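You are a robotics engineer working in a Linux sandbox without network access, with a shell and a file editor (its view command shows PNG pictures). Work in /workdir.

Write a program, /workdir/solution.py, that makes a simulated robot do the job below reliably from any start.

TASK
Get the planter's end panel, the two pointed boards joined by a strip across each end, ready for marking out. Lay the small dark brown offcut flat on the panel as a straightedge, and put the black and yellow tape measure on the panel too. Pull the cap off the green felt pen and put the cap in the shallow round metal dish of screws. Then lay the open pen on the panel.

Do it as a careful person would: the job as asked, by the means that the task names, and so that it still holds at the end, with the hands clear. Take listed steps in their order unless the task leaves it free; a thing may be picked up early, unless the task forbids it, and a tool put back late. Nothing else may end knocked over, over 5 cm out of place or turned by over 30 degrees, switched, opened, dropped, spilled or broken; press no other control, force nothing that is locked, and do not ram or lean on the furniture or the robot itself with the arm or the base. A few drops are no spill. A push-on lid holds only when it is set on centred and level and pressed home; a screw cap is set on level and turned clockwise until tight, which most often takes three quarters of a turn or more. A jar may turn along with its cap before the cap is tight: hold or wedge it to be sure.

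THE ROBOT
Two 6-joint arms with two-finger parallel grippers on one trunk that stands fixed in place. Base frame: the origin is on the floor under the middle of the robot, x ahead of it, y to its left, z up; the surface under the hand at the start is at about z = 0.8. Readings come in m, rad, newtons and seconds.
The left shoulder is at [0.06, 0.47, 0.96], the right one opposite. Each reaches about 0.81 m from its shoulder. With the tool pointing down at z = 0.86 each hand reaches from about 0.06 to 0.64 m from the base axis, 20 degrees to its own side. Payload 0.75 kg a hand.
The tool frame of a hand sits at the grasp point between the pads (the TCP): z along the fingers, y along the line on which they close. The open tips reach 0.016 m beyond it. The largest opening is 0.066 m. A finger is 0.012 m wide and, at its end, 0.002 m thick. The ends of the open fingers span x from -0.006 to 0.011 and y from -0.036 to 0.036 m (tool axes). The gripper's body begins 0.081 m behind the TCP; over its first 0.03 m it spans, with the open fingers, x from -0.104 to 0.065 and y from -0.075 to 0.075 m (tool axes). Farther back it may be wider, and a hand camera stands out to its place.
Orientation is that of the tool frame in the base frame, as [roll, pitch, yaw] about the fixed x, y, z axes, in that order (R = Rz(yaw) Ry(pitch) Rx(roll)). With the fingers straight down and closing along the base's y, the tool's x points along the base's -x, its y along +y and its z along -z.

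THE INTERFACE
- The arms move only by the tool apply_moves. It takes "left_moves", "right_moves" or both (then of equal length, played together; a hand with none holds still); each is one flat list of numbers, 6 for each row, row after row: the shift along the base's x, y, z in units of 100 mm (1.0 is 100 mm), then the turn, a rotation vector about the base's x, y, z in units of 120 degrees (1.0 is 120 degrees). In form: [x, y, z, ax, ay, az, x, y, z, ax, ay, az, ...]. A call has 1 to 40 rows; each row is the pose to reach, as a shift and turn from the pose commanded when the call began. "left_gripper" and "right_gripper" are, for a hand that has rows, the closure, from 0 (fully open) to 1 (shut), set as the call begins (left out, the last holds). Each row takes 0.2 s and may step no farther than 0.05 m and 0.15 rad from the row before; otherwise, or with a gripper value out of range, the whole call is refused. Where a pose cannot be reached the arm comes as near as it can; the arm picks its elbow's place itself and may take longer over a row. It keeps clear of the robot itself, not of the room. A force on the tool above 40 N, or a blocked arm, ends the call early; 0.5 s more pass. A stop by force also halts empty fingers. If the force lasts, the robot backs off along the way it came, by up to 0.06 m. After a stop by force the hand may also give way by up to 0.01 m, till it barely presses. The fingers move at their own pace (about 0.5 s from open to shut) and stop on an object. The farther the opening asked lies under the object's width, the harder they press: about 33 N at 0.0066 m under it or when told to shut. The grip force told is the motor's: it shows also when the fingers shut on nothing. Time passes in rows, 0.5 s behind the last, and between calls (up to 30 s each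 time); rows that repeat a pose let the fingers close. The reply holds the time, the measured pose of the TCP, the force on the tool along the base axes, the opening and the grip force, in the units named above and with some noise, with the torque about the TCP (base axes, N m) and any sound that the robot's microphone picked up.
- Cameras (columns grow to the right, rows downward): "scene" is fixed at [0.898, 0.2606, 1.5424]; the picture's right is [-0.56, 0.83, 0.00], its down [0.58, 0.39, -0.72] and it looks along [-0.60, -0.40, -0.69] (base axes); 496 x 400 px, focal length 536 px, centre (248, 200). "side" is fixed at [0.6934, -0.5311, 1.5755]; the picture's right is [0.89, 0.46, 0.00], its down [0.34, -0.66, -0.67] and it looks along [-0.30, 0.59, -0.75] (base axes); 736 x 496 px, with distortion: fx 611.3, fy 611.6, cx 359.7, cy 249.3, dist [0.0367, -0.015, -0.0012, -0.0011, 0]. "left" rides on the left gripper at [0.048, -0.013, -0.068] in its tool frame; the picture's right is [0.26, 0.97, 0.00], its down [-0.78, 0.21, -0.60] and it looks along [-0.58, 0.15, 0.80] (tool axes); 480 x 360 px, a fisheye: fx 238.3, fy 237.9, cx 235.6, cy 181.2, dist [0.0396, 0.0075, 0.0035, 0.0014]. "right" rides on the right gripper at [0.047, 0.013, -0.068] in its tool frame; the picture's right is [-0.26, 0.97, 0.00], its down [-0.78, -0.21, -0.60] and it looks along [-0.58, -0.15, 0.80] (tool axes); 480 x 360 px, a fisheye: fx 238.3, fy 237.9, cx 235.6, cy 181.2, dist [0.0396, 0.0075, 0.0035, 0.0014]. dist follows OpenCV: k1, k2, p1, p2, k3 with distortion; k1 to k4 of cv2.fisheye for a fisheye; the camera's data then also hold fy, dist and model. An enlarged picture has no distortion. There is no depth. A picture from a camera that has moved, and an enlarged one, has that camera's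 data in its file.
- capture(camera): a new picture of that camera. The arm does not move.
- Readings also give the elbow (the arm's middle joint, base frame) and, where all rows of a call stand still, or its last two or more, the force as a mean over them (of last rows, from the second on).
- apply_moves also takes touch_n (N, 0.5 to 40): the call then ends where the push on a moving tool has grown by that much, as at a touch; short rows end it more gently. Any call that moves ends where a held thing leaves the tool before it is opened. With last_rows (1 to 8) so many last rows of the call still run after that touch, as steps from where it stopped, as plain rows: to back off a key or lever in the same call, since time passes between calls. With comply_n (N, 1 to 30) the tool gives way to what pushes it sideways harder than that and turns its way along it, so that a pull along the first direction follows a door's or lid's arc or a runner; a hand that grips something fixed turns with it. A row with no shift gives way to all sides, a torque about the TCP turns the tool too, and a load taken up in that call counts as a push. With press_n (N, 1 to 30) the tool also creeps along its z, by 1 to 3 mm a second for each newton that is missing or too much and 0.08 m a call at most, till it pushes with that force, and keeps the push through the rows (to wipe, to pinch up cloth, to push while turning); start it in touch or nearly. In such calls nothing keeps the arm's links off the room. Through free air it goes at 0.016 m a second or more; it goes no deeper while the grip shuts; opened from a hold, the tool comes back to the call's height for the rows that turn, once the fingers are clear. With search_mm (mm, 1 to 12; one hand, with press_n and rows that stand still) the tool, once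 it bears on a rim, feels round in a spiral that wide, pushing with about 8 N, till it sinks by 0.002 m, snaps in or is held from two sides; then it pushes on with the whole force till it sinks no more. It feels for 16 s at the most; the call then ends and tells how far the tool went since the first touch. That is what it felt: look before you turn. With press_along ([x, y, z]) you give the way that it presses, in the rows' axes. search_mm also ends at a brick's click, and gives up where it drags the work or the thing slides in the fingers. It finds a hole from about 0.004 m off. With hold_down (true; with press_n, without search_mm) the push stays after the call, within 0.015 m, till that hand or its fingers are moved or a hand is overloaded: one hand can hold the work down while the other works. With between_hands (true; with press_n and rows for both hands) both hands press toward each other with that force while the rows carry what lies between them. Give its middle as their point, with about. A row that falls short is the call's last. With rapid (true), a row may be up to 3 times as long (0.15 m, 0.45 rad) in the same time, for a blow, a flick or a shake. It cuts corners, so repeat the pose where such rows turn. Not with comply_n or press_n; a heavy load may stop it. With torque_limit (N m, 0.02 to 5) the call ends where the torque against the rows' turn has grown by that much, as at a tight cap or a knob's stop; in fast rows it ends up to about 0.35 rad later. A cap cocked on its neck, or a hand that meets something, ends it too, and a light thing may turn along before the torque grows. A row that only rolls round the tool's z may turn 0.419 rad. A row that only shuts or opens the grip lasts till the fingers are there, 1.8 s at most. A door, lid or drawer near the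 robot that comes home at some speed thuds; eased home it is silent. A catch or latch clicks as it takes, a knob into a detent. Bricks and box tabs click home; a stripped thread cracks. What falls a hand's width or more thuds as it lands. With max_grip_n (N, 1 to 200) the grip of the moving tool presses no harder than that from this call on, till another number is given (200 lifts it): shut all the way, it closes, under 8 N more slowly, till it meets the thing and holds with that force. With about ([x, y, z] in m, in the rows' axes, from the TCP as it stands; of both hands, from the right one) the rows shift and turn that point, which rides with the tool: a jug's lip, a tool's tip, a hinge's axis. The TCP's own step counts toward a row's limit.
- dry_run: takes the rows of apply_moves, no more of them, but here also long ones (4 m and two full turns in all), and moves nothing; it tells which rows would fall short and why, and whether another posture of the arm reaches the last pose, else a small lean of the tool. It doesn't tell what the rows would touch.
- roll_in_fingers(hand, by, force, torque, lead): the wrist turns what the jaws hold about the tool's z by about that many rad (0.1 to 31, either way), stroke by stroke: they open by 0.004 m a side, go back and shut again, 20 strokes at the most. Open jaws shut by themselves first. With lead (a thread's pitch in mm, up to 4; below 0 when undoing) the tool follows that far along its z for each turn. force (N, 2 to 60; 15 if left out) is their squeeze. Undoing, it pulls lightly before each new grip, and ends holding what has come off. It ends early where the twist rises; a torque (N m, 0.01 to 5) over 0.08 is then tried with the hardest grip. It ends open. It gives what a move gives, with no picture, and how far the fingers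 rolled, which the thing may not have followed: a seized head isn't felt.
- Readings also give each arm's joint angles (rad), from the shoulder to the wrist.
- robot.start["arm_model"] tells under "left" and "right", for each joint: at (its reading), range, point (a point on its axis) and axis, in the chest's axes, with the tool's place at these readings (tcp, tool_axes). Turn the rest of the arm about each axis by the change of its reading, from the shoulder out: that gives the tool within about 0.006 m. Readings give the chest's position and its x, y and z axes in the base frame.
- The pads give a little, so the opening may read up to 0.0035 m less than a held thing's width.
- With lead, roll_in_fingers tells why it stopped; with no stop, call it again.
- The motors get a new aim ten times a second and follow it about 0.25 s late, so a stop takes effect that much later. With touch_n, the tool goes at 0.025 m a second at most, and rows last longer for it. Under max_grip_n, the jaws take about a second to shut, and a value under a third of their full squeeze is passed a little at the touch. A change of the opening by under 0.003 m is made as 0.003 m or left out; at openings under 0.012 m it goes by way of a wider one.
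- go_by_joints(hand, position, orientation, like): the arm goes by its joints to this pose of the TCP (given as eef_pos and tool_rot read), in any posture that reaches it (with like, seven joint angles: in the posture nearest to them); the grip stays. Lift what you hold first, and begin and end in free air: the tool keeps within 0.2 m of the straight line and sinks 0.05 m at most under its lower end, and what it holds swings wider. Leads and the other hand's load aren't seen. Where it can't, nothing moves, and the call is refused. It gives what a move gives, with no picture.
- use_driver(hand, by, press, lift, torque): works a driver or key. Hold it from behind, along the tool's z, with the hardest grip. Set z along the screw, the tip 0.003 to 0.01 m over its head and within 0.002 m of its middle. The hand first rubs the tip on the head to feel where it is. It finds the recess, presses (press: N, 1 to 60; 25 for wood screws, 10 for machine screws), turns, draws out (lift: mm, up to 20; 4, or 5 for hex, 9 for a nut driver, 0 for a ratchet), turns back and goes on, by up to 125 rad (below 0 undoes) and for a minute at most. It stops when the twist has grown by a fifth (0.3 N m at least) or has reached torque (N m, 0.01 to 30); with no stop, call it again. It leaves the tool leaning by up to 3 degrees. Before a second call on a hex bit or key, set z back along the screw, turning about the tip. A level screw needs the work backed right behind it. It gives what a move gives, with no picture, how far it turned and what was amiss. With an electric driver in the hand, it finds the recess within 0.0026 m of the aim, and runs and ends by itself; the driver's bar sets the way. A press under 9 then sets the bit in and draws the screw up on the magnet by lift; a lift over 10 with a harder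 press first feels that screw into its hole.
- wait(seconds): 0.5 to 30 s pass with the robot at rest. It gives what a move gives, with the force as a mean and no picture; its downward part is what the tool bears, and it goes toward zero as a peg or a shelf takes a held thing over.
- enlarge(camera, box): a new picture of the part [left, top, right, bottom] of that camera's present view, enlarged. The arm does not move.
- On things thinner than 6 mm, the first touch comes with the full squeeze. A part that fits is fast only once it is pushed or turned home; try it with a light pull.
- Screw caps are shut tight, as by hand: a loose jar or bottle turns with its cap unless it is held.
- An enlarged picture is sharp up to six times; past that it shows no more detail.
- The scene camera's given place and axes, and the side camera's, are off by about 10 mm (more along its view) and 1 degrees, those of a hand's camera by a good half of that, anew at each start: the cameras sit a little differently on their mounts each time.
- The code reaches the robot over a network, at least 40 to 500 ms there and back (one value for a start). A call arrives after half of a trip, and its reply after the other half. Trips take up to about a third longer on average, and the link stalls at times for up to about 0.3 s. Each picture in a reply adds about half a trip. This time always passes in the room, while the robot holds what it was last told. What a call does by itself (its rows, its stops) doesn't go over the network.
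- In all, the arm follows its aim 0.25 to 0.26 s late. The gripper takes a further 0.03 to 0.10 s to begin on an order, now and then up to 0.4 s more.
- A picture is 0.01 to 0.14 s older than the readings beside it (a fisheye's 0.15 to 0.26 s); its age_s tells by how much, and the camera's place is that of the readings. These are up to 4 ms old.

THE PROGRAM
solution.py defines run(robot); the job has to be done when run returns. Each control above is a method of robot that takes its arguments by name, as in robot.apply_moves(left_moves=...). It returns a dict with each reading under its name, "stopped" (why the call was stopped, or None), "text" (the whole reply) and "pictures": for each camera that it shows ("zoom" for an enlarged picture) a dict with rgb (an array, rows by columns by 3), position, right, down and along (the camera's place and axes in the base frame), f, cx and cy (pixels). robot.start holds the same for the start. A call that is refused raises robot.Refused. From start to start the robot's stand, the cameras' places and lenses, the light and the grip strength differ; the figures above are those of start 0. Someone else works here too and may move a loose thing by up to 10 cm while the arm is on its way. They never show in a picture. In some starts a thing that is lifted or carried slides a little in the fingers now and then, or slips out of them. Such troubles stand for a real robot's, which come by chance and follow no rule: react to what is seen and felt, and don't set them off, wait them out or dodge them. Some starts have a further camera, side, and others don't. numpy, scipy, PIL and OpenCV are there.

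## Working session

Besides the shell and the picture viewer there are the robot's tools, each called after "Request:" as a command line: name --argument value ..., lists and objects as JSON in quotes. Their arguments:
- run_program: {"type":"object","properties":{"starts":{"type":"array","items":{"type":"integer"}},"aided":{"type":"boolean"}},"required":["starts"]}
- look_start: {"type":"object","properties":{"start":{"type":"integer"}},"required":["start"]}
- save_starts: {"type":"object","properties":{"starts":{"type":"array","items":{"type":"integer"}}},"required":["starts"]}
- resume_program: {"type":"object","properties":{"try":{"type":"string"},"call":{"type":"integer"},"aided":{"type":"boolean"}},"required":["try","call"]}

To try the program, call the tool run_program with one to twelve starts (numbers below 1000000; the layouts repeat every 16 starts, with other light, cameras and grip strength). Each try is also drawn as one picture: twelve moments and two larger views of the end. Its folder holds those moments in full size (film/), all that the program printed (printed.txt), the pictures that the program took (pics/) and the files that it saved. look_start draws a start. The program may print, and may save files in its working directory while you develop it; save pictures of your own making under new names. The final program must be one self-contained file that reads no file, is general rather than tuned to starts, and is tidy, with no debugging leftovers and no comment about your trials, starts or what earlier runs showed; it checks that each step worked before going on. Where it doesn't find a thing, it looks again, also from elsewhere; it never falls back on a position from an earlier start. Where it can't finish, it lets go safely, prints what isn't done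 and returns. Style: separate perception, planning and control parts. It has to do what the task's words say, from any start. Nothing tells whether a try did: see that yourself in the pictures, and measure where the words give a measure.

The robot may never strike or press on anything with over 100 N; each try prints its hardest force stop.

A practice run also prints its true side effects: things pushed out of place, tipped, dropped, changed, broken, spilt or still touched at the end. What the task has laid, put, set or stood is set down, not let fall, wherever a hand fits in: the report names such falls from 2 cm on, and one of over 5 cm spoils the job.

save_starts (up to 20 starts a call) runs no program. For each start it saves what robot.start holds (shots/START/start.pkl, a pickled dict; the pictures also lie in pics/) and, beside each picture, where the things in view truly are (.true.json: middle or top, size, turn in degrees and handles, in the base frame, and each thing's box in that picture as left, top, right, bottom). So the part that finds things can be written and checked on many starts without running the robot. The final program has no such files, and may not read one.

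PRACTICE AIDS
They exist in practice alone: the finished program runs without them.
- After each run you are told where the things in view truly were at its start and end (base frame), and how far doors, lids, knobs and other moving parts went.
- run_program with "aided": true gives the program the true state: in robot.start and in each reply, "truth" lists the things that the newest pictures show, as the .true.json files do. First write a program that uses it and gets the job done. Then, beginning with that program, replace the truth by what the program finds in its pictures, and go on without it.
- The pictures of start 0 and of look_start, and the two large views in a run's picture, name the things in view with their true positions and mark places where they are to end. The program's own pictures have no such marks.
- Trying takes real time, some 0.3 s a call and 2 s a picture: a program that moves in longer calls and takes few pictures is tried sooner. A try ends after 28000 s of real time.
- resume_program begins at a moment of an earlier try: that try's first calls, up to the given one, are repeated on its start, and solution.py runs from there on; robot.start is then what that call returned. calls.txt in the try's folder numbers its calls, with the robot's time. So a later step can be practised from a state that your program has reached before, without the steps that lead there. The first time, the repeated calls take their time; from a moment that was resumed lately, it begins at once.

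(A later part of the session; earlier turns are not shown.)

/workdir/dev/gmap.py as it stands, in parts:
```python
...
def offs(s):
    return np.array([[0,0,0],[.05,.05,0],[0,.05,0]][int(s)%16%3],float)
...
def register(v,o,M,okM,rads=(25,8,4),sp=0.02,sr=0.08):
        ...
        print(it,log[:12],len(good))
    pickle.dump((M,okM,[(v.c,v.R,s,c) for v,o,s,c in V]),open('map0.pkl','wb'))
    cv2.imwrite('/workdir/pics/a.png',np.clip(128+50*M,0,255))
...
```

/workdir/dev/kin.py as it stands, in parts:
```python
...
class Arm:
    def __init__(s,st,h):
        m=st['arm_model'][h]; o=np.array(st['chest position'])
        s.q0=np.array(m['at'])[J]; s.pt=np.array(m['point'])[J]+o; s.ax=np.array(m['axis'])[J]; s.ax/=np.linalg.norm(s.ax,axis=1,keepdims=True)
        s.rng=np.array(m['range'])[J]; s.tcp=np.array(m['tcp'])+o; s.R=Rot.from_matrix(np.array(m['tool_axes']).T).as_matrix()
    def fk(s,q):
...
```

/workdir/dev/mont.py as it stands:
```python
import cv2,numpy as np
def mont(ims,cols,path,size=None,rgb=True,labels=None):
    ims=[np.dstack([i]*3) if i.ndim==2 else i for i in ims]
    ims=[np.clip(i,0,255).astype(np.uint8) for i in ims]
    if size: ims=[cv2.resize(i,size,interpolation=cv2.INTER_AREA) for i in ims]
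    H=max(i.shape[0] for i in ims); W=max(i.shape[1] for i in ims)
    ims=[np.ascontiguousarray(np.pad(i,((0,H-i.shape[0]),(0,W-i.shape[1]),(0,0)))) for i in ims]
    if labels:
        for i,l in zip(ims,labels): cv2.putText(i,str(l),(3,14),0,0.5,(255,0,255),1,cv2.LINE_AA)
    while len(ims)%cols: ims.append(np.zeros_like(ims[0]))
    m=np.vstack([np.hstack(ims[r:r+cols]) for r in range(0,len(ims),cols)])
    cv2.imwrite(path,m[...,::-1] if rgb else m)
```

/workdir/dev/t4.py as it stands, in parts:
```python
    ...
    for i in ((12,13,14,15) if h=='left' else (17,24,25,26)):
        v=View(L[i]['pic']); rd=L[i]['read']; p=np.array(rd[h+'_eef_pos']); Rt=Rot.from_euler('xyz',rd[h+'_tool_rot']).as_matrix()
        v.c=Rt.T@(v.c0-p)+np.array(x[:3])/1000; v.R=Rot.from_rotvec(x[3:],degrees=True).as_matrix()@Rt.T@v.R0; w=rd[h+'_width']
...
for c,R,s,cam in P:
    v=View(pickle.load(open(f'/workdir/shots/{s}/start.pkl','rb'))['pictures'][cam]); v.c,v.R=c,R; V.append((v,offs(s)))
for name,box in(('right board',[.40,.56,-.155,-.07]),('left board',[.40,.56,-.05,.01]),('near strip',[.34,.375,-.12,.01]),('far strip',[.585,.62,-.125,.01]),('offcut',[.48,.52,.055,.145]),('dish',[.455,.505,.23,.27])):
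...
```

View /workdir/pics/a.png

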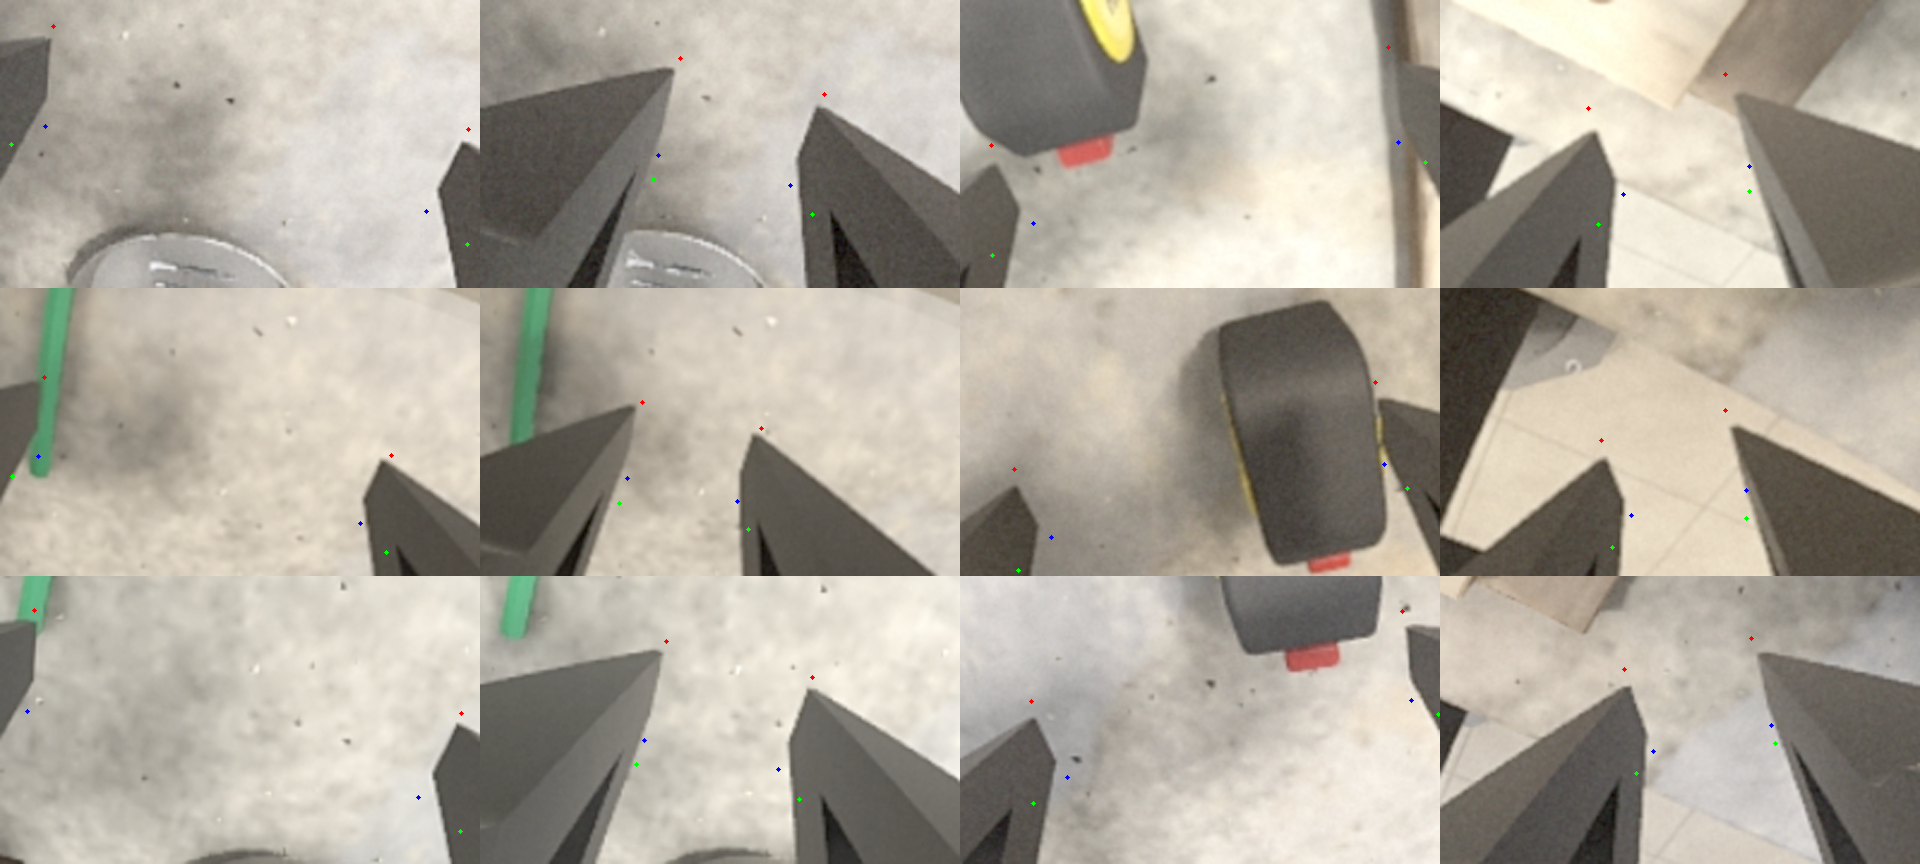

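```bash
mkdir -p /workdir/src && cd /workdir/src && cat > 10_geometry.py <<'E'
import itertools
from dataclasses import dataclass, replace

import cv2
import numpy as np
from scipy import ndimage, optimize
from scipy.spatial.transform import Rotation

HANDS = ("left", "right")
SIDE = {"left": 1.0, "right": -1.0}
TOP = 0.8                                   # height of the work top
WORK = np.array([[0.18, -0.55], [0.86, 0.55]])   # corners of the part of the top that is searched
UP = np.array([0.0, 0.0, 1.0])


class Failure(Exception):
    """A step that could not be done."""


# ======================================================================================
# Geometry
# ======================================================================================

def turn(vector):
    return cv2.Rodrigues(np.asarray(vector, float))[0]


def turn_of(matrix):
    return Rotation.from_matrix(matrix[:3, :3]).as_rotvec()


def frame(position=(0, 0, 0), rotation=np.eye(3)):
    pose = np.eye(4)
    pose[:3, :3], pose[:3, 3] = rotation, position
    return pose


def level(x, y, z, yaw=0.0):
    return frame((x, y, z), turn(UP * yaw))


def inverse(pose):
    return frame(-pose[:3, :3].T @ pose[:3, 3], pose[:3, :3].T)


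def carry(pose, points):
    return np.asarray(points) @ pose[:3, :3].T + pose[:3, 3]


def shifted(pose, shift):
    return frame(pose[:3, 3] + shift, pose[:3, :3])


def heading(vector):
    return np.arctan2(vector[1], vector[0])


def wrapped(angle):
    return (angle + np.pi) % (2 * np.pi) - np.pi


def unit(vector):
    return vector / np.linalg.norm(vector, axis=-1, keepdims=True)


def pointing(yaw=0.0, lean=0.0, roll=0.0):
    """Tool axes: fingers down, swung ahead by lean and sideways by roll, facing yaw (degrees)."""
    swing = Rotation.from_euler("ZXY", [yaw, roll, -lean], degrees=True).as_matrix()
    return swing @ np.diag([-1.0, 1.0, -1.0])


def corners(x, y, z):
    return np.array(list(itertools.product(x, y, z)), float)


class Arm:
    """Kinematics of one arm. `error` says how the real arm differs from its readings:
    joint zeros, shift and turn of its base, shift and turn of its camera."""

    SPREAD = np.repeat([0.02, 0.07, 0.008, 0.004, 0.006, 0.008], 3)
    JOINTS = [0, 1, 3, 4, 5, 6]

    def __init__(self, start, hand):
        model = start["arm_model"][hand]
        chest = frame(start["chest position"], np.array(start["chest axes"]).T)
        self.hand = hand
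        self.home = np.array(model["at"])[self.JOINTS]
        self.limits = np.array(model["range"])[self.JOINTS]
        self.points = carry(chest, np.array(model["point"])[self.JOINTS])
        self.axes = unit(np.array(model["axis"])[self.JOINTS] @ chest[:3, :3].T)
        self.tool = chest @ frame(model["tcp"], Rotation.from_matrix(np.array(model["tool_axes"]).T).as_matrix())
        self.shoulder = self.points[1]
        self.wrist = carry(inverse(self.tool), self.points[4])
        self.span = np.linalg.norm(np.diff(self.points[[1, 2, 4]], axis=0), axis=1).sum()
        self.camera = inverse(self.read_pose(start)) @ camera_pose(start["pictures"][hand])
        self.error = np.zeros(len(self.SPREAD))

    def read_pose(self, reply):
        axes = Rotation.from_euler("xyz", reply[self.hand + "_tool_rot"]).as_matrix()
        return frame(reply[self.hand + "_eef_pos"], axes)

    def chain(self, joints):
        """The tool's pose as it is read at these joint angles, and each joint's point and axis."""
        pose, points, axes = np.eye(4), [], []
        for point, axis, angle in zip(self.points, self.axes, joints - self.home):
            points.append(carry(pose, point))
            axes.append(pose[:3, :3] @ axis)
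            rotation = turn(axis * angle)
            pose = pose @ frame(point - rotation @ point, rotation)
        return pose @ self.tool, np.array(points), np.array(axes)

    def solve(self, target, joints):
        """Joint angles near the given ones at which the tool is read at target, or None."""
        for _ in range(40):
            pose, points, axes = self.chain(joints)
            miss = np.r_[target[:3, 3] - pose[:3, 3], turn_of(target[:3, :3] @ pose[:3, :3].T)]
            if np.abs(miss).max() < 2e-5:
                return joints
            jacobian = np.c_[np.cross(axes, pose[:3, 3] - points), axes].T
            step = np.linalg.solve(jacobian.T @ jacobian + 1e-6 * np.eye(6), jacobian.T @ miss)
            joints = joints + step * min(1.0, 0.4 / np.abs(step).max())
        return None

    def base(self, error):
        rotation = turn(error[9:12])
        return frame(self.shoulder - rotation @ self.shoulder + error[6:9], rotation)

    def true_pose(self, joints, error=None):
        error = self.error if error is None else error
        return self.base(error) @ self.chain(joints + error[:6])[0]

    def true_camera(self, joints, error):
        mount = frame(self.camera[:3, 3] + error[12:15], turn(error[15:18]) @ self.camera[:3, :3])
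        return self.true_pose(joints, error) @ mount

    def joints_for(self, target, near=None):
        """Joint readings that bring the real tool to target, or None if it is out of reach."""
        if np.linalg.norm(carry(target, self.wrist) - self.shoulder) > self.span - 0.008:
            return None
        if near is None:
            bearing = heading(carry(target, self.wrist) - self.shoulder)
            twist = wrapped(heading(-target[:3, 0]) - bearing)
            near = np.array([bearing * self.axes[0, 2], 0.4, 1.3, 0.0, 1.2, twist * SIDE[self.hand]])
        joints = self.solve(inverse(self.base(self.error)) @ target, near + self.error[:6])
        if joints is None:
            return None
        joints = joints - self.error[:6]
        inside = (joints > self.limits[:, 0] + 0.08) & (joints < self.limits[:, 1] - 0.08)
        return joints if inside.all() else None


E
cat > 20_views.py <<'E'
# ======================================================================================
# Perception: pictures and calibration
# ======================================================================================

def camera_pose(picture):
    axes = np.array([picture["right"], picture["down"], picture["along"]], float).T
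    return frame(picture["position"], Rotation.from_matrix(axes).as_matrix())


def blur(image, sigma):
    return cv2.GaussianBlur(image.astype(np.float32), (0, 0), sigma)


def grown(mask, radius):
    disc = cv2.getStructuringElement(cv2.MORPH_ELLIPSE, (2 * radius + 1,) * 2)
    return cv2.dilate(mask.astype(np.uint8), disc) > 0


def sample(image, pixels, outside=0.0):
    """Values of an image at pixel places of any shape."""
    flat = pixels.reshape(-1, 2).astype(np.float32)
    count = len(flat)
    flat = np.pad(flat, ((0, -count % 512), (0, 0))).reshape(-1, 512, 2)
    values = cv2.remap(image, flat, None, cv2.INTER_LINEAR, borderValue=(outside,) * 4)
    return values.reshape(-1, *image.shape[2:])[:count].reshape(*pixels.shape[:-1], *image.shape[2:])


class Grid:
    """Square cells over a part of the top; rows run along x, columns along y."""

    def __init__(self, low, high, cell):
        self.low, self.cell = np.array(low[:2], float), cell
        self.shape = tuple(np.round((np.array(high[:2]) - self.low) / cell).astype(int))

    def place(self, index, z):
        xy = self.low + (np.asarray(index) + 0.5) * self.cell
        return np.concatenate([xy, np.broadcast_to(z, xy.shape[:-1])[..., None]], axis=-1)

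    def index(self, points):
        return (np.asarray(points)[..., :2] - self.low) / self.cell - 0.5

    def points(self, z):
        return self.place(np.moveaxis(np.indices(self.shape), 0, -1), z)


class View:
    """One picture with its lens and the best known pose of its camera."""

    def __init__(self, camera, picture, joints=None):
        self.camera, self.joints = camera, joints
        self.rgb = np.ascontiguousarray(picture["rgb"], np.uint8)
        self.told = self.pose = camera_pose(picture)
        self.focal = np.array([picture["f"], picture.get("fy", picture["f"])], float)
        self.centre = np.array([picture["cx"], picture["cy"]], float) - 0.5
        self.fisheye = picture.get("model") == "fisheye"
        self.distortion = np.array(picture.get("dist", np.zeros(5)), float)

    @property
    def eye(self):
        return self.pose[:3, 3]

    def project(self, points):
        x, y, z = np.moveaxis((np.asarray(points) - self.eye) @ self.pose[:3, :3], -1, 0)
        k = self.distortion
        if self.fisheye:
            radius = np.hypot(x, y) + 1e-12
            angle = np.arctan2(radius, z)
            s = angle * angle
            scale = angle * (1 + s * (k[0] + s * (k[1] + s * (k[2] + s * k[3])))) / radius
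            x, y = x * scale, y * scale
        else:
            x, y = x / np.maximum(z, 1e-3), y / np.maximum(z, 1e-3)
            s = np.minimum(x * x + y * y, 1.5)
            scale = 1 + s * (k[0] + s * (k[1] + s * k[4]))
            x, y = (x * scale + 2 * k[2] * x * y + k[3] * (s + 2 * x * x),
                    y * scale + 2 * k[3] * x * y + k[2] * (s + 2 * y * y))
        return np.stack([x, y], axis=-1) * self.focal + self.centre

    def shows(self, pixels, margin=2):
        size = np.array(self.rgb.shape[1::-1]) - 1
        return ((pixels > margin) & (pixels < size - margin)).all(axis=-1)

    def grain(self, points):
        """Size of a pixel at these points, in metres across the line of sight."""
        return np.linalg.norm(points - self.eye, axis=-1) / self.focal[0]


def onto_top(pose, rays):
    rays = rays @ pose[:3, :3].T
    return pose[:2, 3] + rays[:, :2] * ((TOP - pose[2, 3]) / rays[:, 2:])


class Rig:
    """Calibrates arms and cameras together by making the top's texture agree in all pictures."""

    GRID = Grid(WORK[0], WORK[1], 0.0016)
    PATCH = 11
    FIXED_SPREAD = np.repeat([0.01, 0.01], 3)

    def __init__(self, start):
        self.arms = {hand: Arm(start, hand) for hand in HANDS}
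        self.fixed = {name: np.zeros(6) for name in ("scene", "side") if name in start["pictures"]}
        self.views, self.ties = [], {}

    def view(self, camera, picture, joints=None):
        if camera in self.arms:
            arm = self.arms[camera]
            joints = arm.solve(camera_pose(picture) @ inverse(arm.camera), joints)
        view = View(camera, picture, joints)
        view.pose = self.pose_of(view, self.errors())
        return view

    def errors(self):
        return {**{hand: arm.error for hand, arm in self.arms.items()}, **self.fixed}

    def pose_of(self, view, errors):
        error = errors[view.camera]
        if view.camera in self.arms:
            return self.arms[view.camera].true_camera(view.joints, error)
        return frame(view.told[:3, 3] + error[:3], turn(error[3:]) @ view.told[:3, :3])

    def texture(self, view):
        """The bare top's fine pattern as this view shows it from above, and where it shows it."""
        points = self.GRID.points(TOP)
        pixels = view.project(points)
        grain = view.grain(points)
        slant = np.linalg.norm(points - view.eye, axis=-1) / (view.eye[2] - TOP)
        image = np.log(view.rgb + np.float32(8))
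        image = np.where((grain < 0.0008)[..., None], sample(blur(image, 1.2), pixels), sample(image, pixels))
        grey = image.mean(axis=-1)
        bare = view.shows(pixels) & (grain * slant < 0.005) & (grey > np.log(60))
        if not bare.any():
            return np.zeros_like(grey), bare
        tint = np.diff(image, axis=-1)
        tint = np.abs(tint - np.median(tint[bare], axis=0))
        bare &= (tint[..., 0] < 0.07) & (tint[..., 1] < 0.12) & (grey > np.median(grey[bare]) - 0.75)
        bare = ~grown(~grown(bare, 1), 3)

        def mean(values, sigma):
            return blur(values * bare, sigma) / (blur(bare, sigma) + 1e-4)

        pattern = mean(grey, 1.0) - mean(grey, 4.5)
        return bare * pattern / np.sqrt(mean(pattern ** 2, 8.0) + 0.008 ** 2), bare

    def match(self, first, second, reach):
        """Places on the top that look alike in two textures, at most `reach` metres apart."""
        (pattern, bare), (other, other_bare) = first, second
        half, span = self.PATCH, int(reach / self.GRID.cell) + 1
        size = 2 * half + 1
        cover = cv2.blur(bare.astype(np.float32), (size, size), borderType=cv2.BORDER_CONSTANT)
        usable = (cover > 0.75) & (cv2.blur(other_bare.astype(np.float32), (size + span,) * 2) > 0.5)
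        cells = np.argwhere(usable[half:-half:8, half:-half:8]) * 8 + half
        other = np.pad(other, span)
        pairs = []
        for i, j in cells[::len(cells) // 150 + 1]:
            window = other[i - half:i + half + 2 * span + 1, j - half:j + half + 2 * span + 1]
            score = cv2.matchTemplate(window, pattern[i - half:i + half + 1, j - half:j + half + 1], cv2.TM_CCORR)
            a, b = np.unravel_index(score.argmax(), score.shape)
            if score[a, b] > 0.35 * size ** 2 and 0 < min(a, b) and max(a, b) < 2 * span:
                before, after = score[[a - 1, a], [b, b - 1]], score[[a + 1, a], [b, b + 1]]
                fine = 0.5 * (before - after) / (before + after - 2 * score[a, b] - 1e-6)
                pairs.append([(i, j), (i + a - span + fine[0], j + b - span + fine[1])])
        if len(pairs) < 12:
            return None
        pairs = self.GRID.place(np.array(pairs, float), TOP)
        _, agree = cv2.findHomography(pairs[:, 0, :2], pairs[:, 1, :2], cv2.RANSAC, 0.0015, maxIters=3000)
        pairs = pairs[agree[:, 0] > 0] if agree is not None else pairs[:0]
        return pairs[::len(pairs) // 60 + 1] if len(pairs) >= 12 else None

    def tie(self, pairs, reach):
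        """Finds common places for these pairs of views and keeps them as rays of both cameras."""
        textures = {view: self.texture(view) for view in {view for pair in pairs for view in pair}}
        found = 0
        for pair in pairs:
            places = self.match(textures[pair[0]], textures[pair[1]], reach)
            self.ties.pop(pair, None)
            if places is not None:
                self.ties[pair] = [carry(inverse(view.pose), places[:, k]) for k, view in enumerate(pair)]
                found += 1
        return found

    def adjust(self):
        """Least squares over all ties; returns their median miss in metres."""
        known = self.errors()
        cuts = np.cumsum([len(error) for error in known.values()])[:-1]
        spread = np.concatenate([Arm.SPREAD if name in self.arms else self.FIXED_SPREAD for name in known])

        def misses(scaled):
            errors = dict(zip(known, np.split(scaled * spread, cuts)))
            poses = {view: self.pose_of(view, errors) for view in self.views}
            return np.concatenate([onto_top(poses[a], rays[0]) - onto_top(poses[b], rays[1])
                                   for (a, b), rays in self.ties.items()])

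        scaled = np.concatenate(list(known.values())) / spread
        for _ in range(8):
            miss = misses(scaled)
            length = np.linalg.norm(miss, axis=1)
            weight = 1 / np.sqrt(0.0015 ** 2 + 3 * length ** 2)[:, None]
            slopes = np.array([((misses(scaled + nudge) - miss) * weight).ravel() / 1e-3
                               for nudge in 1e-3 * np.eye(len(scaled))])
            step = np.linalg.solve(slopes @ slopes.T + np.eye(len(scaled)), slopes @ (miss * weight).ravel() + scaled)
            scaled -= step
            if np.abs(step).max() < 0.02:
                break
        for error, value in zip(known.values(), np.split(scaled * spread, cuts)):
            error[:] = value
        for view in self.views:
            view.pose = self.pose_of(view, known)
        return np.median(np.linalg.norm(misses(scaled), axis=1))

    def add(self, view, reach):
        """Takes a view into the calibration; tells whether it could be tied to an earlier one."""
        fixed = [other for other in self.views if other.camera in self.fixed]
        moving = [other for other in self.views if other.camera in self.arms]
        moving.sort(key=lambda other: np.linalg.norm(other.eye - view.eye))
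        self.views.append(view)
        tied = self.tie([(view, other) for other in fixed + moving[:2]], reach)
        if tied:
            self.adjust()
        return tied > 0

    def polish(self):
        """Matches all views again from their corrected poses."""
        self.tie([(b, a) for a, b in itertools.combinations(self.views, 2)], 0.006)
        return self.adjust() if self.ties else np.inf


E
cat > ../dev/t5.py <<'E'
import sys,pickle,time
exec(open('/workdir/src/10_geometry.py').read()+open('/workdir/src/20_views.py').read())
np.set_printoptions(suppress=True,linewidth=200,precision=1)
for s in (0,1,5):
    D=pickle.load(open(f'/workdir/runs/004_start{s}/log.pkl','rb')); L=D['log']; T={t[0]:t for t in pickle.load(open(f'/workdir/dev/true_{s}.pkl','rb'))}
    rig=Rig(D['start']); t=time.time()
    def mk(i):
        l=L[i]; return rig.view(l['cam'],l['pic'],np.array(l['read'][l['cam']+'_joint angles'])[Arm.JOINTS] if i>1 else None)
    print([rig.add(mk(i),0.06) for i in (0,2,16,3,18,6,19,10,20,11,21)],rig.polish()*1000,len(rig.ties),time.time()-t)
    for h in HANDS:
        e=rig.arms[h].error; print(h,np.degrees(e[:6]),e[6:9]*1000,np.degrees(e[9:12]),e[12:15]*1000,np.degrees(e[15:]))
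        print('   ',np.array([(mk(i).eye-T[i][3])*1000 for i in T if L[i]['cam']==h and T[i][1]>50][:9]).T.round(1).tolist())
E
python3 ../dev/t5.py
```

```text
[False, True, True, True, True, True, True, True, True, True, True] 0.46002103099678937 42 5.611772775650024
left [-1.   0.1 -0.3  2.4  0.3 -2.6] [2.4 1.5 0.9] [-0.2  0.1  0. ] [-5.8  2.4  5.6] [ 0.2 -0.5  0. ]
    [[3.1, 3.2, 2.5, 3.4, 4.5, 3.9, 3.8, 3.1, 3.5], [1.0, 1.3, 1.9, 1.5, 1.4, 1.2, 1.0, 1.0, 0.3], [-0.8, -0.2, -0.8, -0.6, -0.5, -0.5, -0.7, -0.5, -0.1]]
right [ 0.2  0.  -0.4 -0.4 -2.2 -0.1] [-3.7 -1.  -0.4] [-0.1  0.2  0. ] [-2.4  1.3  4.8] [ 0.  -0.2 -0. ]
    [[4.8, 4.7, 5.2, 5.1, 4.8, 4.6, 2.8], [1.1, 1.3, 1.6, 0.8, 1.1, 0.6, 3.1], [-0.1, -0.3, -0.4, 0.5, 0.2, 0.4, -0.2]]
[False, True, True, True, True, True, True, True, True, True, True] 0.4925564884777743 45 5.859950304031372
left [ 0.   0.  -0.2  0.1 -1.7  1.4] [-4.6  5.8  1.4] [-0.1  0.2 -0. ] [10.3  5.4 -8.7] [-0.8  0.4 -0.1]
    [[2.0, 2.2, 1.4, 2.4, 2.8, 2.8, 1.9, 1.7, 2.1], [5.1, 5.4, 5.2, 4.8, 5.8, 5.4, 5.9, 5.2, 4.9], [-0.3, 0.1, -0.4, -0.5, -0.2, 0.2, -0.3, 0.4, 0.0]]
right [-0.6  0.3 -0.3  2.1  1.9 -1.2] [ 8.7 -0.   3. ] [-0.1  0.1 -0. ] [8.1 3.1 0.9] [-0.6 -0.3 -0. ]
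    [[3.3, 2.7, 3.8, 3.5, 2.3, 2.4, 1.5], [4.9, 4.4, 5.1, 5.5, 6.0, 5.3, 6.4], [-0.3, -0.8, -0.2, 0.2, -0.1, -1.2, 0.0]]
[False, True, True, True, True, True, True, True, True, True, True] 0.36706435607228477 41 5.780904054641724
left [-1.8 -0.1 -0.6  5.3  3.5 -0.8] [ 4.4  2.1 -1.3] [-0.6  0.3  0.1] [-6.5  4.1  7.2] [ 0.4  0.6 -0. ]
    [[-5.6, -6.0, -6.3, -5.5, -5.3, -5.2, -6.1, -5.5, -5.8], [-1.6, -1.3, -1.1, -1.2, -0.9, -1.0, -1.6, -2.1, -1.8], [-0.7, -0.2, -0.7, -1.3, -0.6, -0.6, -0.2, -0.4, -1.0]]
right [ 1.   0.9 -0.3 -4.  -0.3  0.3] [-7.1  1.6 -0.4] [-0.3 -0.5  0. ] [-1.2 -1.7 -4.3] [-0.   0.4  0. ]
    [[-5.0, -5.3, -4.7, -5.4, -5.8, -5.3, -4.3], [0.5, 0.3, 0.3, -0.1, -0.9, -1.0, 0.1], [-1.0, -0.9, -0.6, -0.5, -0.1, -0.7, -0.4]]
```

```bash
cd /workdir/src && cat > 60_motion.py <<'E'
# ======================================================================================
# Control: moving and looking
# ======================================================================================

class Body:
    """The robot, driven in true poses through the calibration."""

    def __init__(self, robot):
        self.robot, self.state = robot, robot.start
        self.rig = Rig(robot.start)
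        self.arms = self.rig.arms

    def joints(self, hand):
        arm = self.arms[hand]
        rough = np.array(self.state[hand + "_joint angles"])[arm.JOINTS]
        fine = arm.solve(arm.read_pose(self.state), rough)
        return rough if fine is None else fine

    def pose(self, hand):
        return self.arms[hand].true_pose(self.joints(hand))

    def width(self, hand):
        return self.state[hand + "_width"]

    def look(self, camera):
        picture = self.robot.capture(camera=camera)["pictures"][camera]
        return self.rig.view(camera, picture, self.joints(camera) if camera in HANDS else None)

    def zoom(self, camera, point, radius):
        """An enlarged picture of the ball round point from a fixed camera, or None if it is out of view."""
        whole = self.rig.view(camera, self.robot.start["pictures"][camera])
        middle, size = whole.project(point), np.array(whole.rgb.shape[1::-1])
        if not whole.shows(middle):
            return None
        half = max(radius / whole.grain(point), size[1] / 12)
        low, high = np.maximum(middle - half, 0), np.minimum(middle + half, size)
        reply = self.robot.enlarge(camera=camera, box=[int(value) for value in (*low, *high)])
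        return self.rig.view(camera, reply["pictures"]["zoom"])

    def play(self, hand, poses, **options):
        """Runs through read poses, taken as steps from where the hand is read now."""
        origin = self.arms[hand].read_pose(self.state)
        rows = [np.r_[(pose[:3, 3] - origin[:3, 3]) / 0.1,
                      turn_of(pose[:3, :3] @ origin[:3, :3].T) / np.radians(120)] for pose in poses]
        self.state = self.robot.apply_moves(**{hand + "_moves": np.ravel(rows).tolist()}, **options)
        return not self.state["stopped"]

    def move(self, hand, target, step=0.035, within=0.003, **options):
        """Takes the hand straight to target; tells whether it went without being stopped."""
        arm = self.arms[hand]
        joints = self.joints(hand)
        poses = []
        for pose in straight_way(arm, joints, target, step):
            joints = arm.joints_for(pose, joints)
            if joints is None:
                raise Failure(f"the {hand} hand cannot reach its goal")
            poses.append(arm.chain(joints)[0])
        for first in range(0, len(poses), 20):
            if not self.play(hand, poses[first:first + 20], **options):
                return False
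        for _ in range(4):
            read = arm.read_pose(self.state)
            miss = np.linalg.norm(poses[-1][:3, 3] - read[:3, 3])
            swing = np.linalg.norm(turn_of(poses[-1][:3, :3] @ read[:3, :3].T))
            if miss < within and swing < 8 * within or miss > 0.045 or swing > 0.14:
                break
            if not self.play(hand, poses[-1:], **options):
                return False
        return True

    def grip(self, hand, opening, **options):
        closure = float(np.clip(1 - opening / WIDEST, 0, 1))
        self.play(hand, [self.arms[hand].read_pose(self.state)], **{hand + "_gripper": closure}, **options)
        return self.width(hand)


WIDEST = 0.066


def straight_way(arm, joints, target, step):
    """Poses on the straight line to target, turning the way round that the wrist allows."""
    start, goal = arm.true_pose(joints), arm.joints_for(target)
    if goal is None:
        raise Failure(f"the {arm.hand} hand cannot reach its goal")
    change = Rotation.from_matrix(target[:3, :3] @ start[:3, :3].T).as_quat()
    twist = 2 * np.arctan2(change[2], change[3])
    by_joints = SIDE[arm.hand] * (goal - joints)[5] + arm.axes[0, 2] * (goal - joints)[0]
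    twist = by_joints + wrapped(twist - by_joints)
    swing = turn_of(turn(-UP * twist) @ target[:3, :3] @ start[:3, :3].T)
    shift = target[:3, 3] - start[:3, 3]
    count = int(1.3 * max(np.linalg.norm(shift) / step, (abs(twist) + np.linalg.norm(swing)) / 0.12)) + 1
    times = np.arange(1, count + 1) / count
    times = times - 0.3 * np.sin(2 * np.pi * times) / (2 * np.pi)
    return [frame(start[:3, 3] + t * shift, turn(UP * twist * t) @ turn(swing * t) @ start[:3, :3]) for t in times]


def mirrored(hand, x, y, z, yaw=0.0, lean=0.0):
    """A pose given for the left hand, for either hand."""
    return frame((x, SIDE[hand] * y, z), pointing(SIDE[hand] * yaw, lean))


PARK = (0.30, 0.50, 1.05)
SURVEY = [(0.44, 0.32, 1.02, 0, 0), (0.48, 0.22, 0.96, 70, 0), (0.38, 0.18, 0.96, 0, 28),
          (0.42, 0.10, 0.97, -90, 25), (0.45, 0.10, 0.98, -20, 0), (0.36, 0.26, 0.95, -80, -8)]


def calibrate(body):
    rig = body.rig
    for hand in HANDS:
        body.move(hand, mirrored(hand, *PARK), within=0.02)
    for camera in rig.fixed:
        rig.add(body.look(camera), 0.06)
    for hand in HANDS:
        for number, pose in enumerate(SURVEY):
            body.move(hand, mirrored(hand, *pose), within=0.02)
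            rig.add(body.look(hand), 0.07 if number < 3 else 0.03)
        body.move(hand, mirrored(hand, *PARK), within=0.02)
    return rig.polish()


E
cat > ../dev/rec.py <<'E'


import pickle as _pickle
class _Rec:
    def __init__(s,r): s._r=r; s.start=r.start; s.Refused=r.Refused; s.calls=[]
    def __getattr__(s,n):
        def f(**k):
            out=getattr(s._r,n)(**k); s.calls.append((n,k,out)); return out
        return f
_run=run
def run(robot):
    rec=_Rec(robot)
    try: _run(rec)
    finally: _pickle.dump(dict(start=robot.start,calls=rec.calls),open('calls.pkl','wb'))
E
cat > ../dev/probe1.py <<'E'
def run(robot):
    import pickle,sys
    sys.stdout=open('log.txt','w')
    np.set_printoptions(suppress=True,linewidth=200,precision=1)
    body=Body(robot); print('miss',calibrate(body)*1000,len(body.rig.ties),body.state['time_s'])
    shots=[]
    for yaw,lean in((0,0),(90,0),(-90,0),(45,0),(-45,0),(-135,0),(-60,30)):
        body.move('left',frame((0.44,0.30,0.88),pointing(yaw,lean)))
        for c in body.rig.fixed:
            v=body.zoom(c,np.array([0.44,0.30,0.95]),0.15)
            if v: shots.append((v.__dict__,body.pose('left'),body.width('left')))
    pickle.dump(dict(shots=shots,views=[v.__dict__ for v in body.rig.views]),open('shots.pkl','wb'))
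    h='left'
    def rep(tag):
        print(tag,body.pose(h)[:3,3]*1000,body.state[h+'_ft_force'],body.state['stopped'],body.state['time_s'])
    def nudge(d,**o):
        ok=body.play(h,[shifted(body.arms[h].read_pose(body.state),np.array(d)/1000)],**o); rep(str(d)); return ok
    body.grip(h,0.012)
    body.move(h,frame((0.39,0.27,0.84),pointing(0,0)),within=0.0015); rep('above')
    for d in [-2]*4+[2]*4+[-2]*4: nudge([0,0,d])
    for d in [2]*3+[-2]*3: nudge([d,0,0])
    for d in [2]*3+[-2]*3: nudge([0,d,0])
    body.move(h,frame((0.39,0.27,0.824),pointing(0,0)),within=0.0015); rep('near')
    for d in [-2]*10: nudge([0,0,d])
    body.move(h,frame((0.39,0.27,0.835),pointing(0,0)),within=0.0015); rep('up')
    for t in(3,6):
        ok=body.move(h,frame((0.39,0.27,0.81),pointing(0,0)),step=0.004,within=1,touch_n=t); rep('touch %d'%t)
        nudge([0,0,0])
        body.move(h,frame((0.39,0.27,0.835),pointing(0,0)),within=0.0015); rep('up')
    print(body.state['text'])
    sys.stdout.flush()
E
cd /workdir && cat src/10* src/20* src/60* dev/probe1.py dev/rec.py > solution.py
```

```text
(no output)
```

Request:
run_program --starts '[13]'

```text
start 13: the program ran to its end; ended at 162 s after 109 calls; force stops 0; side effects: none; picture: runs/005_start13/film.png
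truly, at the start (base frame, m): dark offcut middle [0.55, 0.15, 0.81], turned -90.0 degrees; planter end panel middle [0.57, -0.02, 0.819], turned 0.0 degrees; tape measure middle [0.49, -0.2, 0.827], turned 0.0 degrees; felt pen middle [0.37, 0.192, 0.804], turned -91.0 degrees; tape lock middle [0.528, -0.2, 0.833], slid to -0.0 (shut 0.0, open 0.008); pen cap middle [0.311, 0.192, 0.805], turned -91.0 degrees
truly, at the end (base frame, m): dark offcut middle [0.55, 0.15, 0.81], turned -90.0 degrees; planter end panel middle [0.57, -0.02, 0.819], turned 0.0 degrees; tape measure middle [0.49, -0.2, 0.827], turned 0.0 degrees; felt pen middle [0.37, 0.192, 0.804], turned -91.0 degrees; pen cap middle [0.311, 0.192, 0.805], turned -91.0 degrees; wood screw middle [0.505, 0.299, 0.807], turned -12.0 degrees; wood screw middle [0.517, 0.301, 0.807], turned 168.0 degrees; wood screw middle [0.524, 0.299, 0.807], turned -12.0 degrees; screw dish middle [0.53, 0.3, 0.808], turned -90.0 degrees; wood screw middle [0.536, 0.301, 0.807], turned 168.0 degrees; wood screw middle [0.543, 0.299, 0.807], turned -12.0 degrees; wood screw middle [0.555, 0.301, 0.807], turned 168.0 degrees; wood chip middle [0.669, 0.417, 0.801], turned 25.0 degrees; brown screw box left flap middle [0.698, 0.214, 0.91], turned to 6.0 degrees (shut 0.0, open 110.0); brown screw box middle [0.763, 0.192, 0.854], turned -18.0 degrees; brown screw box lock tab middle [0.753, 0.163, 0.912], turned to 22.0 degrees (shut -89.0, open 110.0)
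truly, parts that move: tape lock slides from 0 (shut) to 8 (open) mm: -0 at the start, -0 to -0 on the way, -0 at the end; brown screw box left flap turns from 0 (shut) to 110 (open) degrees: 6 at the start, 6 to 6 on the way, 6 at the end; brown screw box lock tab turns from -89 (shut) to 110 (open) degrees: 22 at the start, 22 to 22 on the way, 22 at the end; brown screw box lid turns from 0 (shut) to 170 (open) degrees: 177.2 at the start, 177.2 to 177.2 on the way, 177.2 at the end
```

```bash
cd /workdir && head -57 runs/005_start13/log.txt | cut -c1-130; cat > dev/lib.py <<'E'
import sys,pickle,time,glob,json
sys.path.insert(0,'/workdir/dev')
for _f in sorted(glob.glob('/workdir/src/[0-9]*.py')): exec(compile(open(_f).read(),_f,'exec'))
from mont import mont
np.set_printoptions(suppress=True,linewidth=200,precision=1)
def undict(d):
    v=View.__new__(View); v.__dict__.update(d); return v
E
cat > dev/t6.py <<'E'
from lib import *
D=pickle.load(open('/workdir/runs/005_start13/shots.pkl','rb'))
S=[(undict(d),P,w) for d,P,w in D['shots']]
xs=np.arange(-0.13,0.09,0.001); ys=np.arange(-0.1,0.1,0.001); zs=np.arange(-0.2,0.025,0.001)
G=np.stack(np.meshgrid(xs,ys,zs,indexing='ij'),-1).astype(np.float32); free=np.zeros(G.shape[:3],int)
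for v,P,w in S:
    light=(v.rgb.max(-1)>125).astype(np.float32)
    for i in range(len(xs)): free[i]+=sample(light,v.project(carry(P,G[i])))>0.9
occ=free==0
def pic(a): 
    im=cv2.resize((255-np.clip(a*6+(a>0)*60,0,255)).astype(np.uint8).T,None,fx=3,fy=3,interpolation=0); im=np.dstack([im]*3); im[::30,::3]=(255,0,0); im[::3,::30]=(255,0,0); return im
mont([pic(occ.sum(1)),pic(occ.sum(0))]+[cv2.resize(S[i][0].rgb,(660,532)) for i in (2,)],3,'/workdir/pics/a.png')
E
cd dev && python3 t6.py
```

```text
miss 1.0799002216058828 78 69.6
above [390.5 269.3 840. ] [-8.4, 4.3, 4.2] None 121.5
[0, 0, -2] [391.8 269.2 839.3] [-3.9, 1.8, 5.0] None 122.3
[0, 0, -2] [392.3 268.9 837.1] [-2.8, 1.7, 5.6] None 123.1
[0, 0, -2] [392.7 268.7 835.2] [-3.7, 1.5, 5.3] None 124.0
[0, 0, -2] [393.3 268.6 833.7] [-3.6, 2.6, 5.9] None 124.8
[0, 0, 2] [393.3 268.6 833.6] [-1.3, 0.7, 3.9] None 125.6
[0, 0, 2] [393.2 268.7 833.5] [-1.9, 0.1, -0.7] None 126.4
[0, 0, 2] [391.9 269.3 833.5] [-1.8, 0.1, -2.2] None 127.2
[0, 0, 2] [390.6 270.2 833.5] [-3.7, 2.0, -3.5] None 128.1
[0, 0, -2] [390.6 270.2 833.6] [-0.3, 0.0, 0.3] None 129.0
[0, 0, -2] [391.7 269.7 833.7] [3.4, -2.3, 1.9] None 129.8
[0, 0, -2] [392.7 269.  833.6] [2.7, -1.7, 3.8] None 130.6
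[0, 0, -2] [393.5 268.4 833.4] [0.8, -0.3, 5.5] None 131.5
[2, 0, 0] [393.4 268.5 832.8] [-9.2, 4.1, 3.2] None 132.3
[2, 0, 0] [394.1 269.4 831.4] [-12.5, 6.0, 1.3] None 133.1
[2, 0, 0] [395.6 269.3 830.7] [-13.1, 6.1, 1.0] None 133.9
[-2, 0, 0] [395.7 269.3 830.8] [-7.0, 3.0, 1.3] None 134.8
[-2, 0, 0] [395.7 269.3 830.7] [3.6, -1.4, 2.0] None 135.6
[-2, 0, 0] [393.7 270.  829.6] [7.2, -3.3, 2.1] None 136.4
[0, 2, 0] [393.5 270.1 829.4] [5.6, -4.3, 1.0] None 137.2
[0, 2, 0] [393.8 271.8 829.1] [7.1, -4.9, 1.0] None 138.1
[0, 2, 0] [392.1 273.6 827.5] [7.5, -6.4, -0.3] None 138.9
[0, -2, 0] [392.  274.5 827.1] [2.6, -0.8, -1.0] None 139.9
[0, -2, 0] [391.2 273.3 827.2] [-4.3, 2.6, -2.3] None 140.7
[0, -2, 0] [391.  272.  827.3] [-5.2, 3.8, -0.9] None 141.6
near [389.4 268.6 824.1] [4.5, -2.1, 2.5] None 143.2
[0, 0, -2] [389.5 268.6 824. ] [1.1, -0.2, 5.1] None 144.1
[0, 0, -2] [389.9 268.4 823.8] [0.2, 0.1, 5.3] None 144.9
[0, 0, -2] [390.3 268.3 822.7] [3.0, -1.3, 6.5] None 145.7
[0, 0, -2] [390.4 268.2 820.1] [1.1, -0.2, 6.0] None 146.5
[0, 0, -2] [390.4 268.4 818. ] [2.3, -1.1, 6.3] None 147.4
[0, 0, -2] [390.2 268.3 816.6] [3.1, -0.8, 6.9] None 148.2
[0, 0, -2] [390.5 268.2 813.9] [3.6, -0.9, 6.2] None 149.0
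[0, 0, -2] [390.4 268.2 813.2] [3.2, -1.7, 10.5] None 149.9
[0, 0, -2] [390.5 268.2 813.1] [1.9, -0.7, 13.5] None 150.7
[0, 0, -2] [390.6 268.1 813. ] [-0.7, -0.2, 20.7] None 151.5
up [390.6 270.6 835.1] [-0.6, -0.5, -10.3] None 154.0
touch 3 [393.2 268.3 835.5] [0.8, -1.8, -1.2] stopped in row 5 (left hand): the force on the tool changed by as much as was asked;
[0, 0, 0] [393.1 268.4 835.4] [2.3, -1.7, -2.0] None 156.5
up [390.5 269.7 835.4] [4.4, -1.7, 0.1] None 157.3
touch 6 [390.1 270.3 831.3] [-3.3, 0.2, -2.3] stopped in row 5 (left hand): the force on the tool changed by as much as was asked;
[0, 0, 0] [390.2 270.3 831.4] [-1.8, 0.9, -3.1] None 159.9
up [389.2 270.5 834. ] [-2.5, 1.6, -4.5] None 162.4
time_s: 162.4
left_eef_pos: [0.3879, 0.2742, 0.8374]
left_tool_rot: [-3.116, -0.017, 3.129]
left_ft_force: [-2.5, 1.6, -4.5]
left_ft_torque: [0.06, 0.32, 0.05]
left_width: 0.0116
left_grip_force: 0.3
left_joint angles: [0.522, 0.318, 0.0, 1.937, 0.04, 0.892, 0.483]
left_elbow: [0.1898, 0.395, 1.226]
right_eef_pos: [0.3012, -0.4988, 1.064]
right_tool_rot: [3.131, 0.035, 3.133]
right_ft_force: [0.8, -0.5, 0.0]
right_ft_torque: [0.0, 0.01, 0.0]
```

View /workdir/pics/a.png

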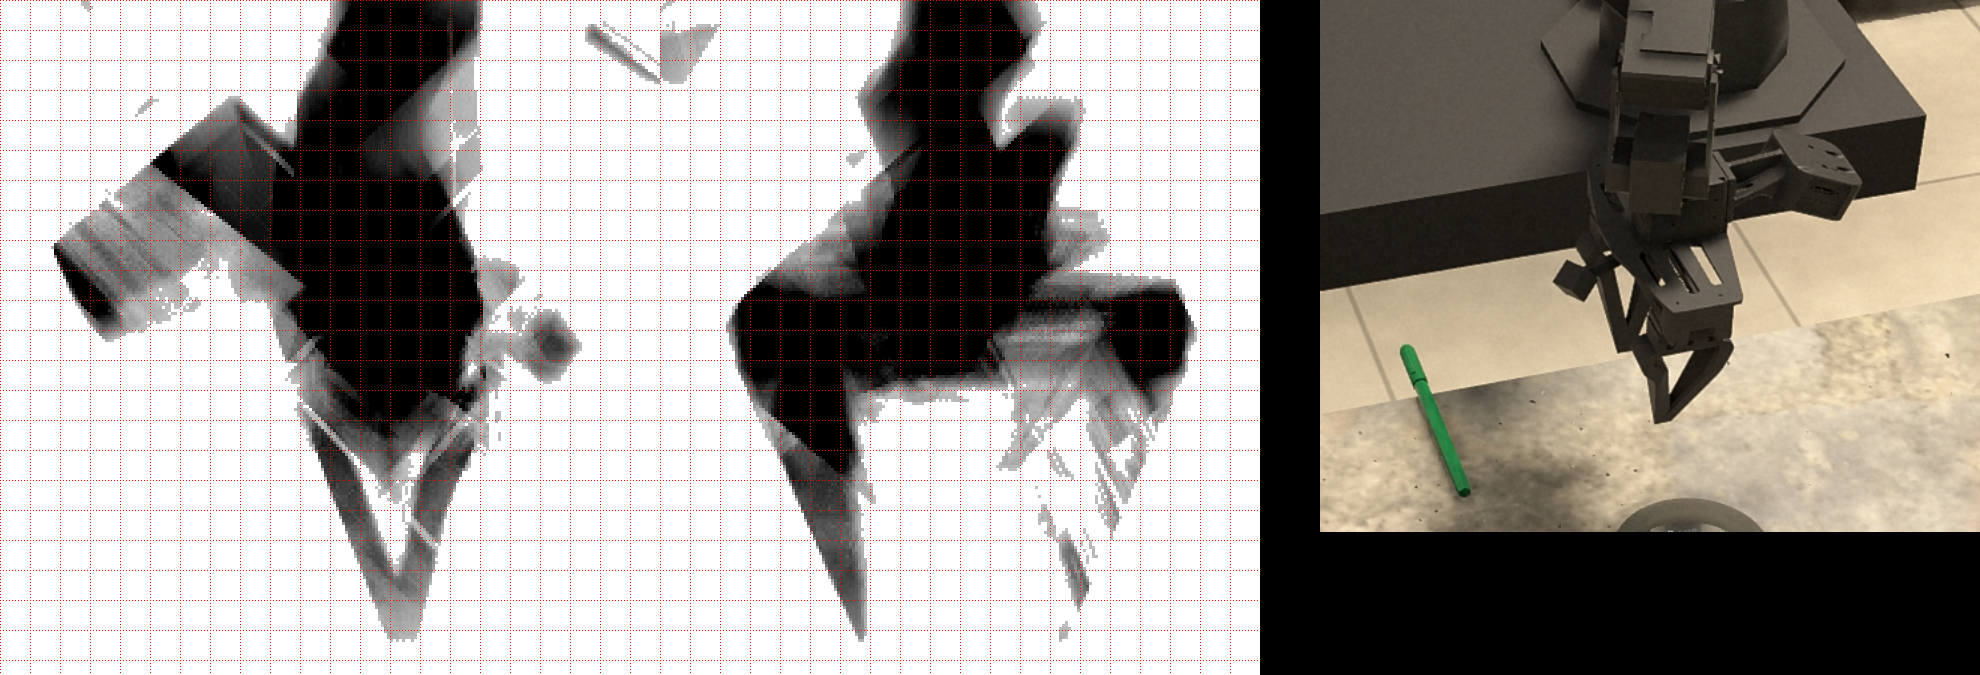

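```bash
cd /workdir/dev && cat >> lib.py <<'E'
def replay_views(run,n=None):
    D=pickle.load(open(f'/workdir/runs/{run}/calls.pkl','rb')); st=D['start']; out=[]
    for i,(name,k,r) in enumerate(D['calls']):
        if name in('capture','enlarge'):
            cam=k['camera']; out.append((cam,list(r['pictures'].values())[0],np.array(st[cam+'_joint angles'])[Arm.JOINTS] if cam in HANDS else None,st,i+1))
        elif 'left_eef_pos' in r: st=r
    return D['start'],out
E
cat > t7.py <<'E'
from lib import *
import gmap,cam
M,okM,P=pickle.load(open('map0.pkl','rb'))
run=sys.argv[1]; o=gmap.offs(run.split('start')[1])
start,V=replay_views(run); rig=Rig(start)
for c,p,q,st,i in V[:14]: rig.add(rig.view(c,p,q),0.07)
print(rig.polish()*1000)
for h in HANDS:
    e=rig.arms[h].error; print(h,np.degrees(e[:6]),e[6:9]*1000,np.degrees(e[9:12]),e[12:15]*1000,np.degrees(e[15:]))
for v,(c,p,q,st,i) in zip(rig.views,V):
    g=cam.View(p); g.c,g.R=v.eye.copy(),v.pose[:3,:3].copy(); n,r=gmap.register(g,o,M,okM,(10,5,3))
    drift=(camera_pose(p)@inverse(rig.arms[c].camera))[:3,3]-st[c+'_eef_pos'] if c in HANDS else np.zeros(3)
    m=[np.median(np.linalg.norm(onto_top(a.pose,r_[0])-onto_top(b.pose,r_[1]),axis=1)) for (a,b),r_ in rig.ties.items() if v in(a,b)]
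    print(c,n,round(r,2),(v.eye-g.c)*1000,np.degrees(turn_of(v.pose[:3,:3]@g.R.T)).round(2).tolist(),'drift',drift*1000,p['age_s'],len(m),round(np.median(m)*1000,2))
E
python3 t7.py 005_start13
```

```text
1.0669610170125567
left [ 0.3  0.2 -0.6 -2.2  0.3  2.5] [-2.4 -6.3 -2.6] [ 0.2  0.2 -0. ] [ 6.8  6.5 -4.9] [ 0.4 -0.3 -0.1]
right [ 0.2 -0.5 -0.7 -1.9  1.4 -0.4] [ 2.7  3.  -6.1] [-0.5  0.8  0. ] [ 5.2  1.  -6.5] [-0.3 -0.5 -0. ]
scene 719 0.17 [-6.9  3.5 -8.6] [0.07, 0.04, 0.14] drift [0. 0. 0.] 0.08 13 0.89
side 650 0.19 [-4.5 -5.2 -5.6] [0.03, 0.01, 0.19] drift [0. 0. 0.] 0.088 13 0.77
left 567 0.33 [ 0.4 -2.  -1.5] [0.07, 0.11, 0.24] drift [ 0.6 -0.7 -0.2] 0.176 10 0.72
left 421 0.25 [ 0.3 -0.4 -2.1] [0.1, 0.07, 0.32] drift [ 1.   0.5 -0.4] 0.194 9 0.59
left 389 0.29 [-0.1 -0.8 -0.7] [0.04, 0.04, 0.09] drift [-0.1 -0.1 -0.3] 0.194 10 0.78
left 103 0.4 [ 2.4 -0.4 -1.6] [0.02, 0.12, -0.09] drift [-0.7  0.8 -0.3] 0.179 13 1.28
left 491 0.32 [ 0.9  0.2 -1.6] [-0.01, 0.07, 0.3] drift [-0.3  0.2  0.1] 0.172 13 0.78
left 317 0.23 [ 0.7 -0.9 -1.5] [-0.03, 0.13, 0.16] drift [-0.9  1.2 -0.2] 0.197 10 0.62
right 625 0.25 [ 3.3  5.5 -2.4] [-0.27, 0.1, 0.27] drift [ 0.1  0.2 -0.3] 0.238 9 1.0
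right 425 0.27 [ 2.3  3.8 -2.2] [-0.2, 0.16, -0.3] drift [-0.4  0.5 -0.2] 0.254 9 1.86
right 412 0.34 [ 0.1  3.2 -1.6] [-0.24, -0.11, 0.37] drift [-0.1 -0.1 -0.1] 0.248 10 1.75
right 137 0.41 [ 5.5  0.9 -1.8] [0.14, 0.15, 0.84] drift [0.6 1.1 0.2] 0.255 13 1.31
right 553 0.36 [ 3.1  0.6 -1.8] [0.11, 0.28, -0.06] drift [ 0.1  0.1 -0.1] 0.236 13 1.82
right 378 0.28 [ 3.5  2.1 -1.7] [0.05, 0.12, 0.49] drift [-0.  -0.5 -0.4] 0.233 11 1.37
```

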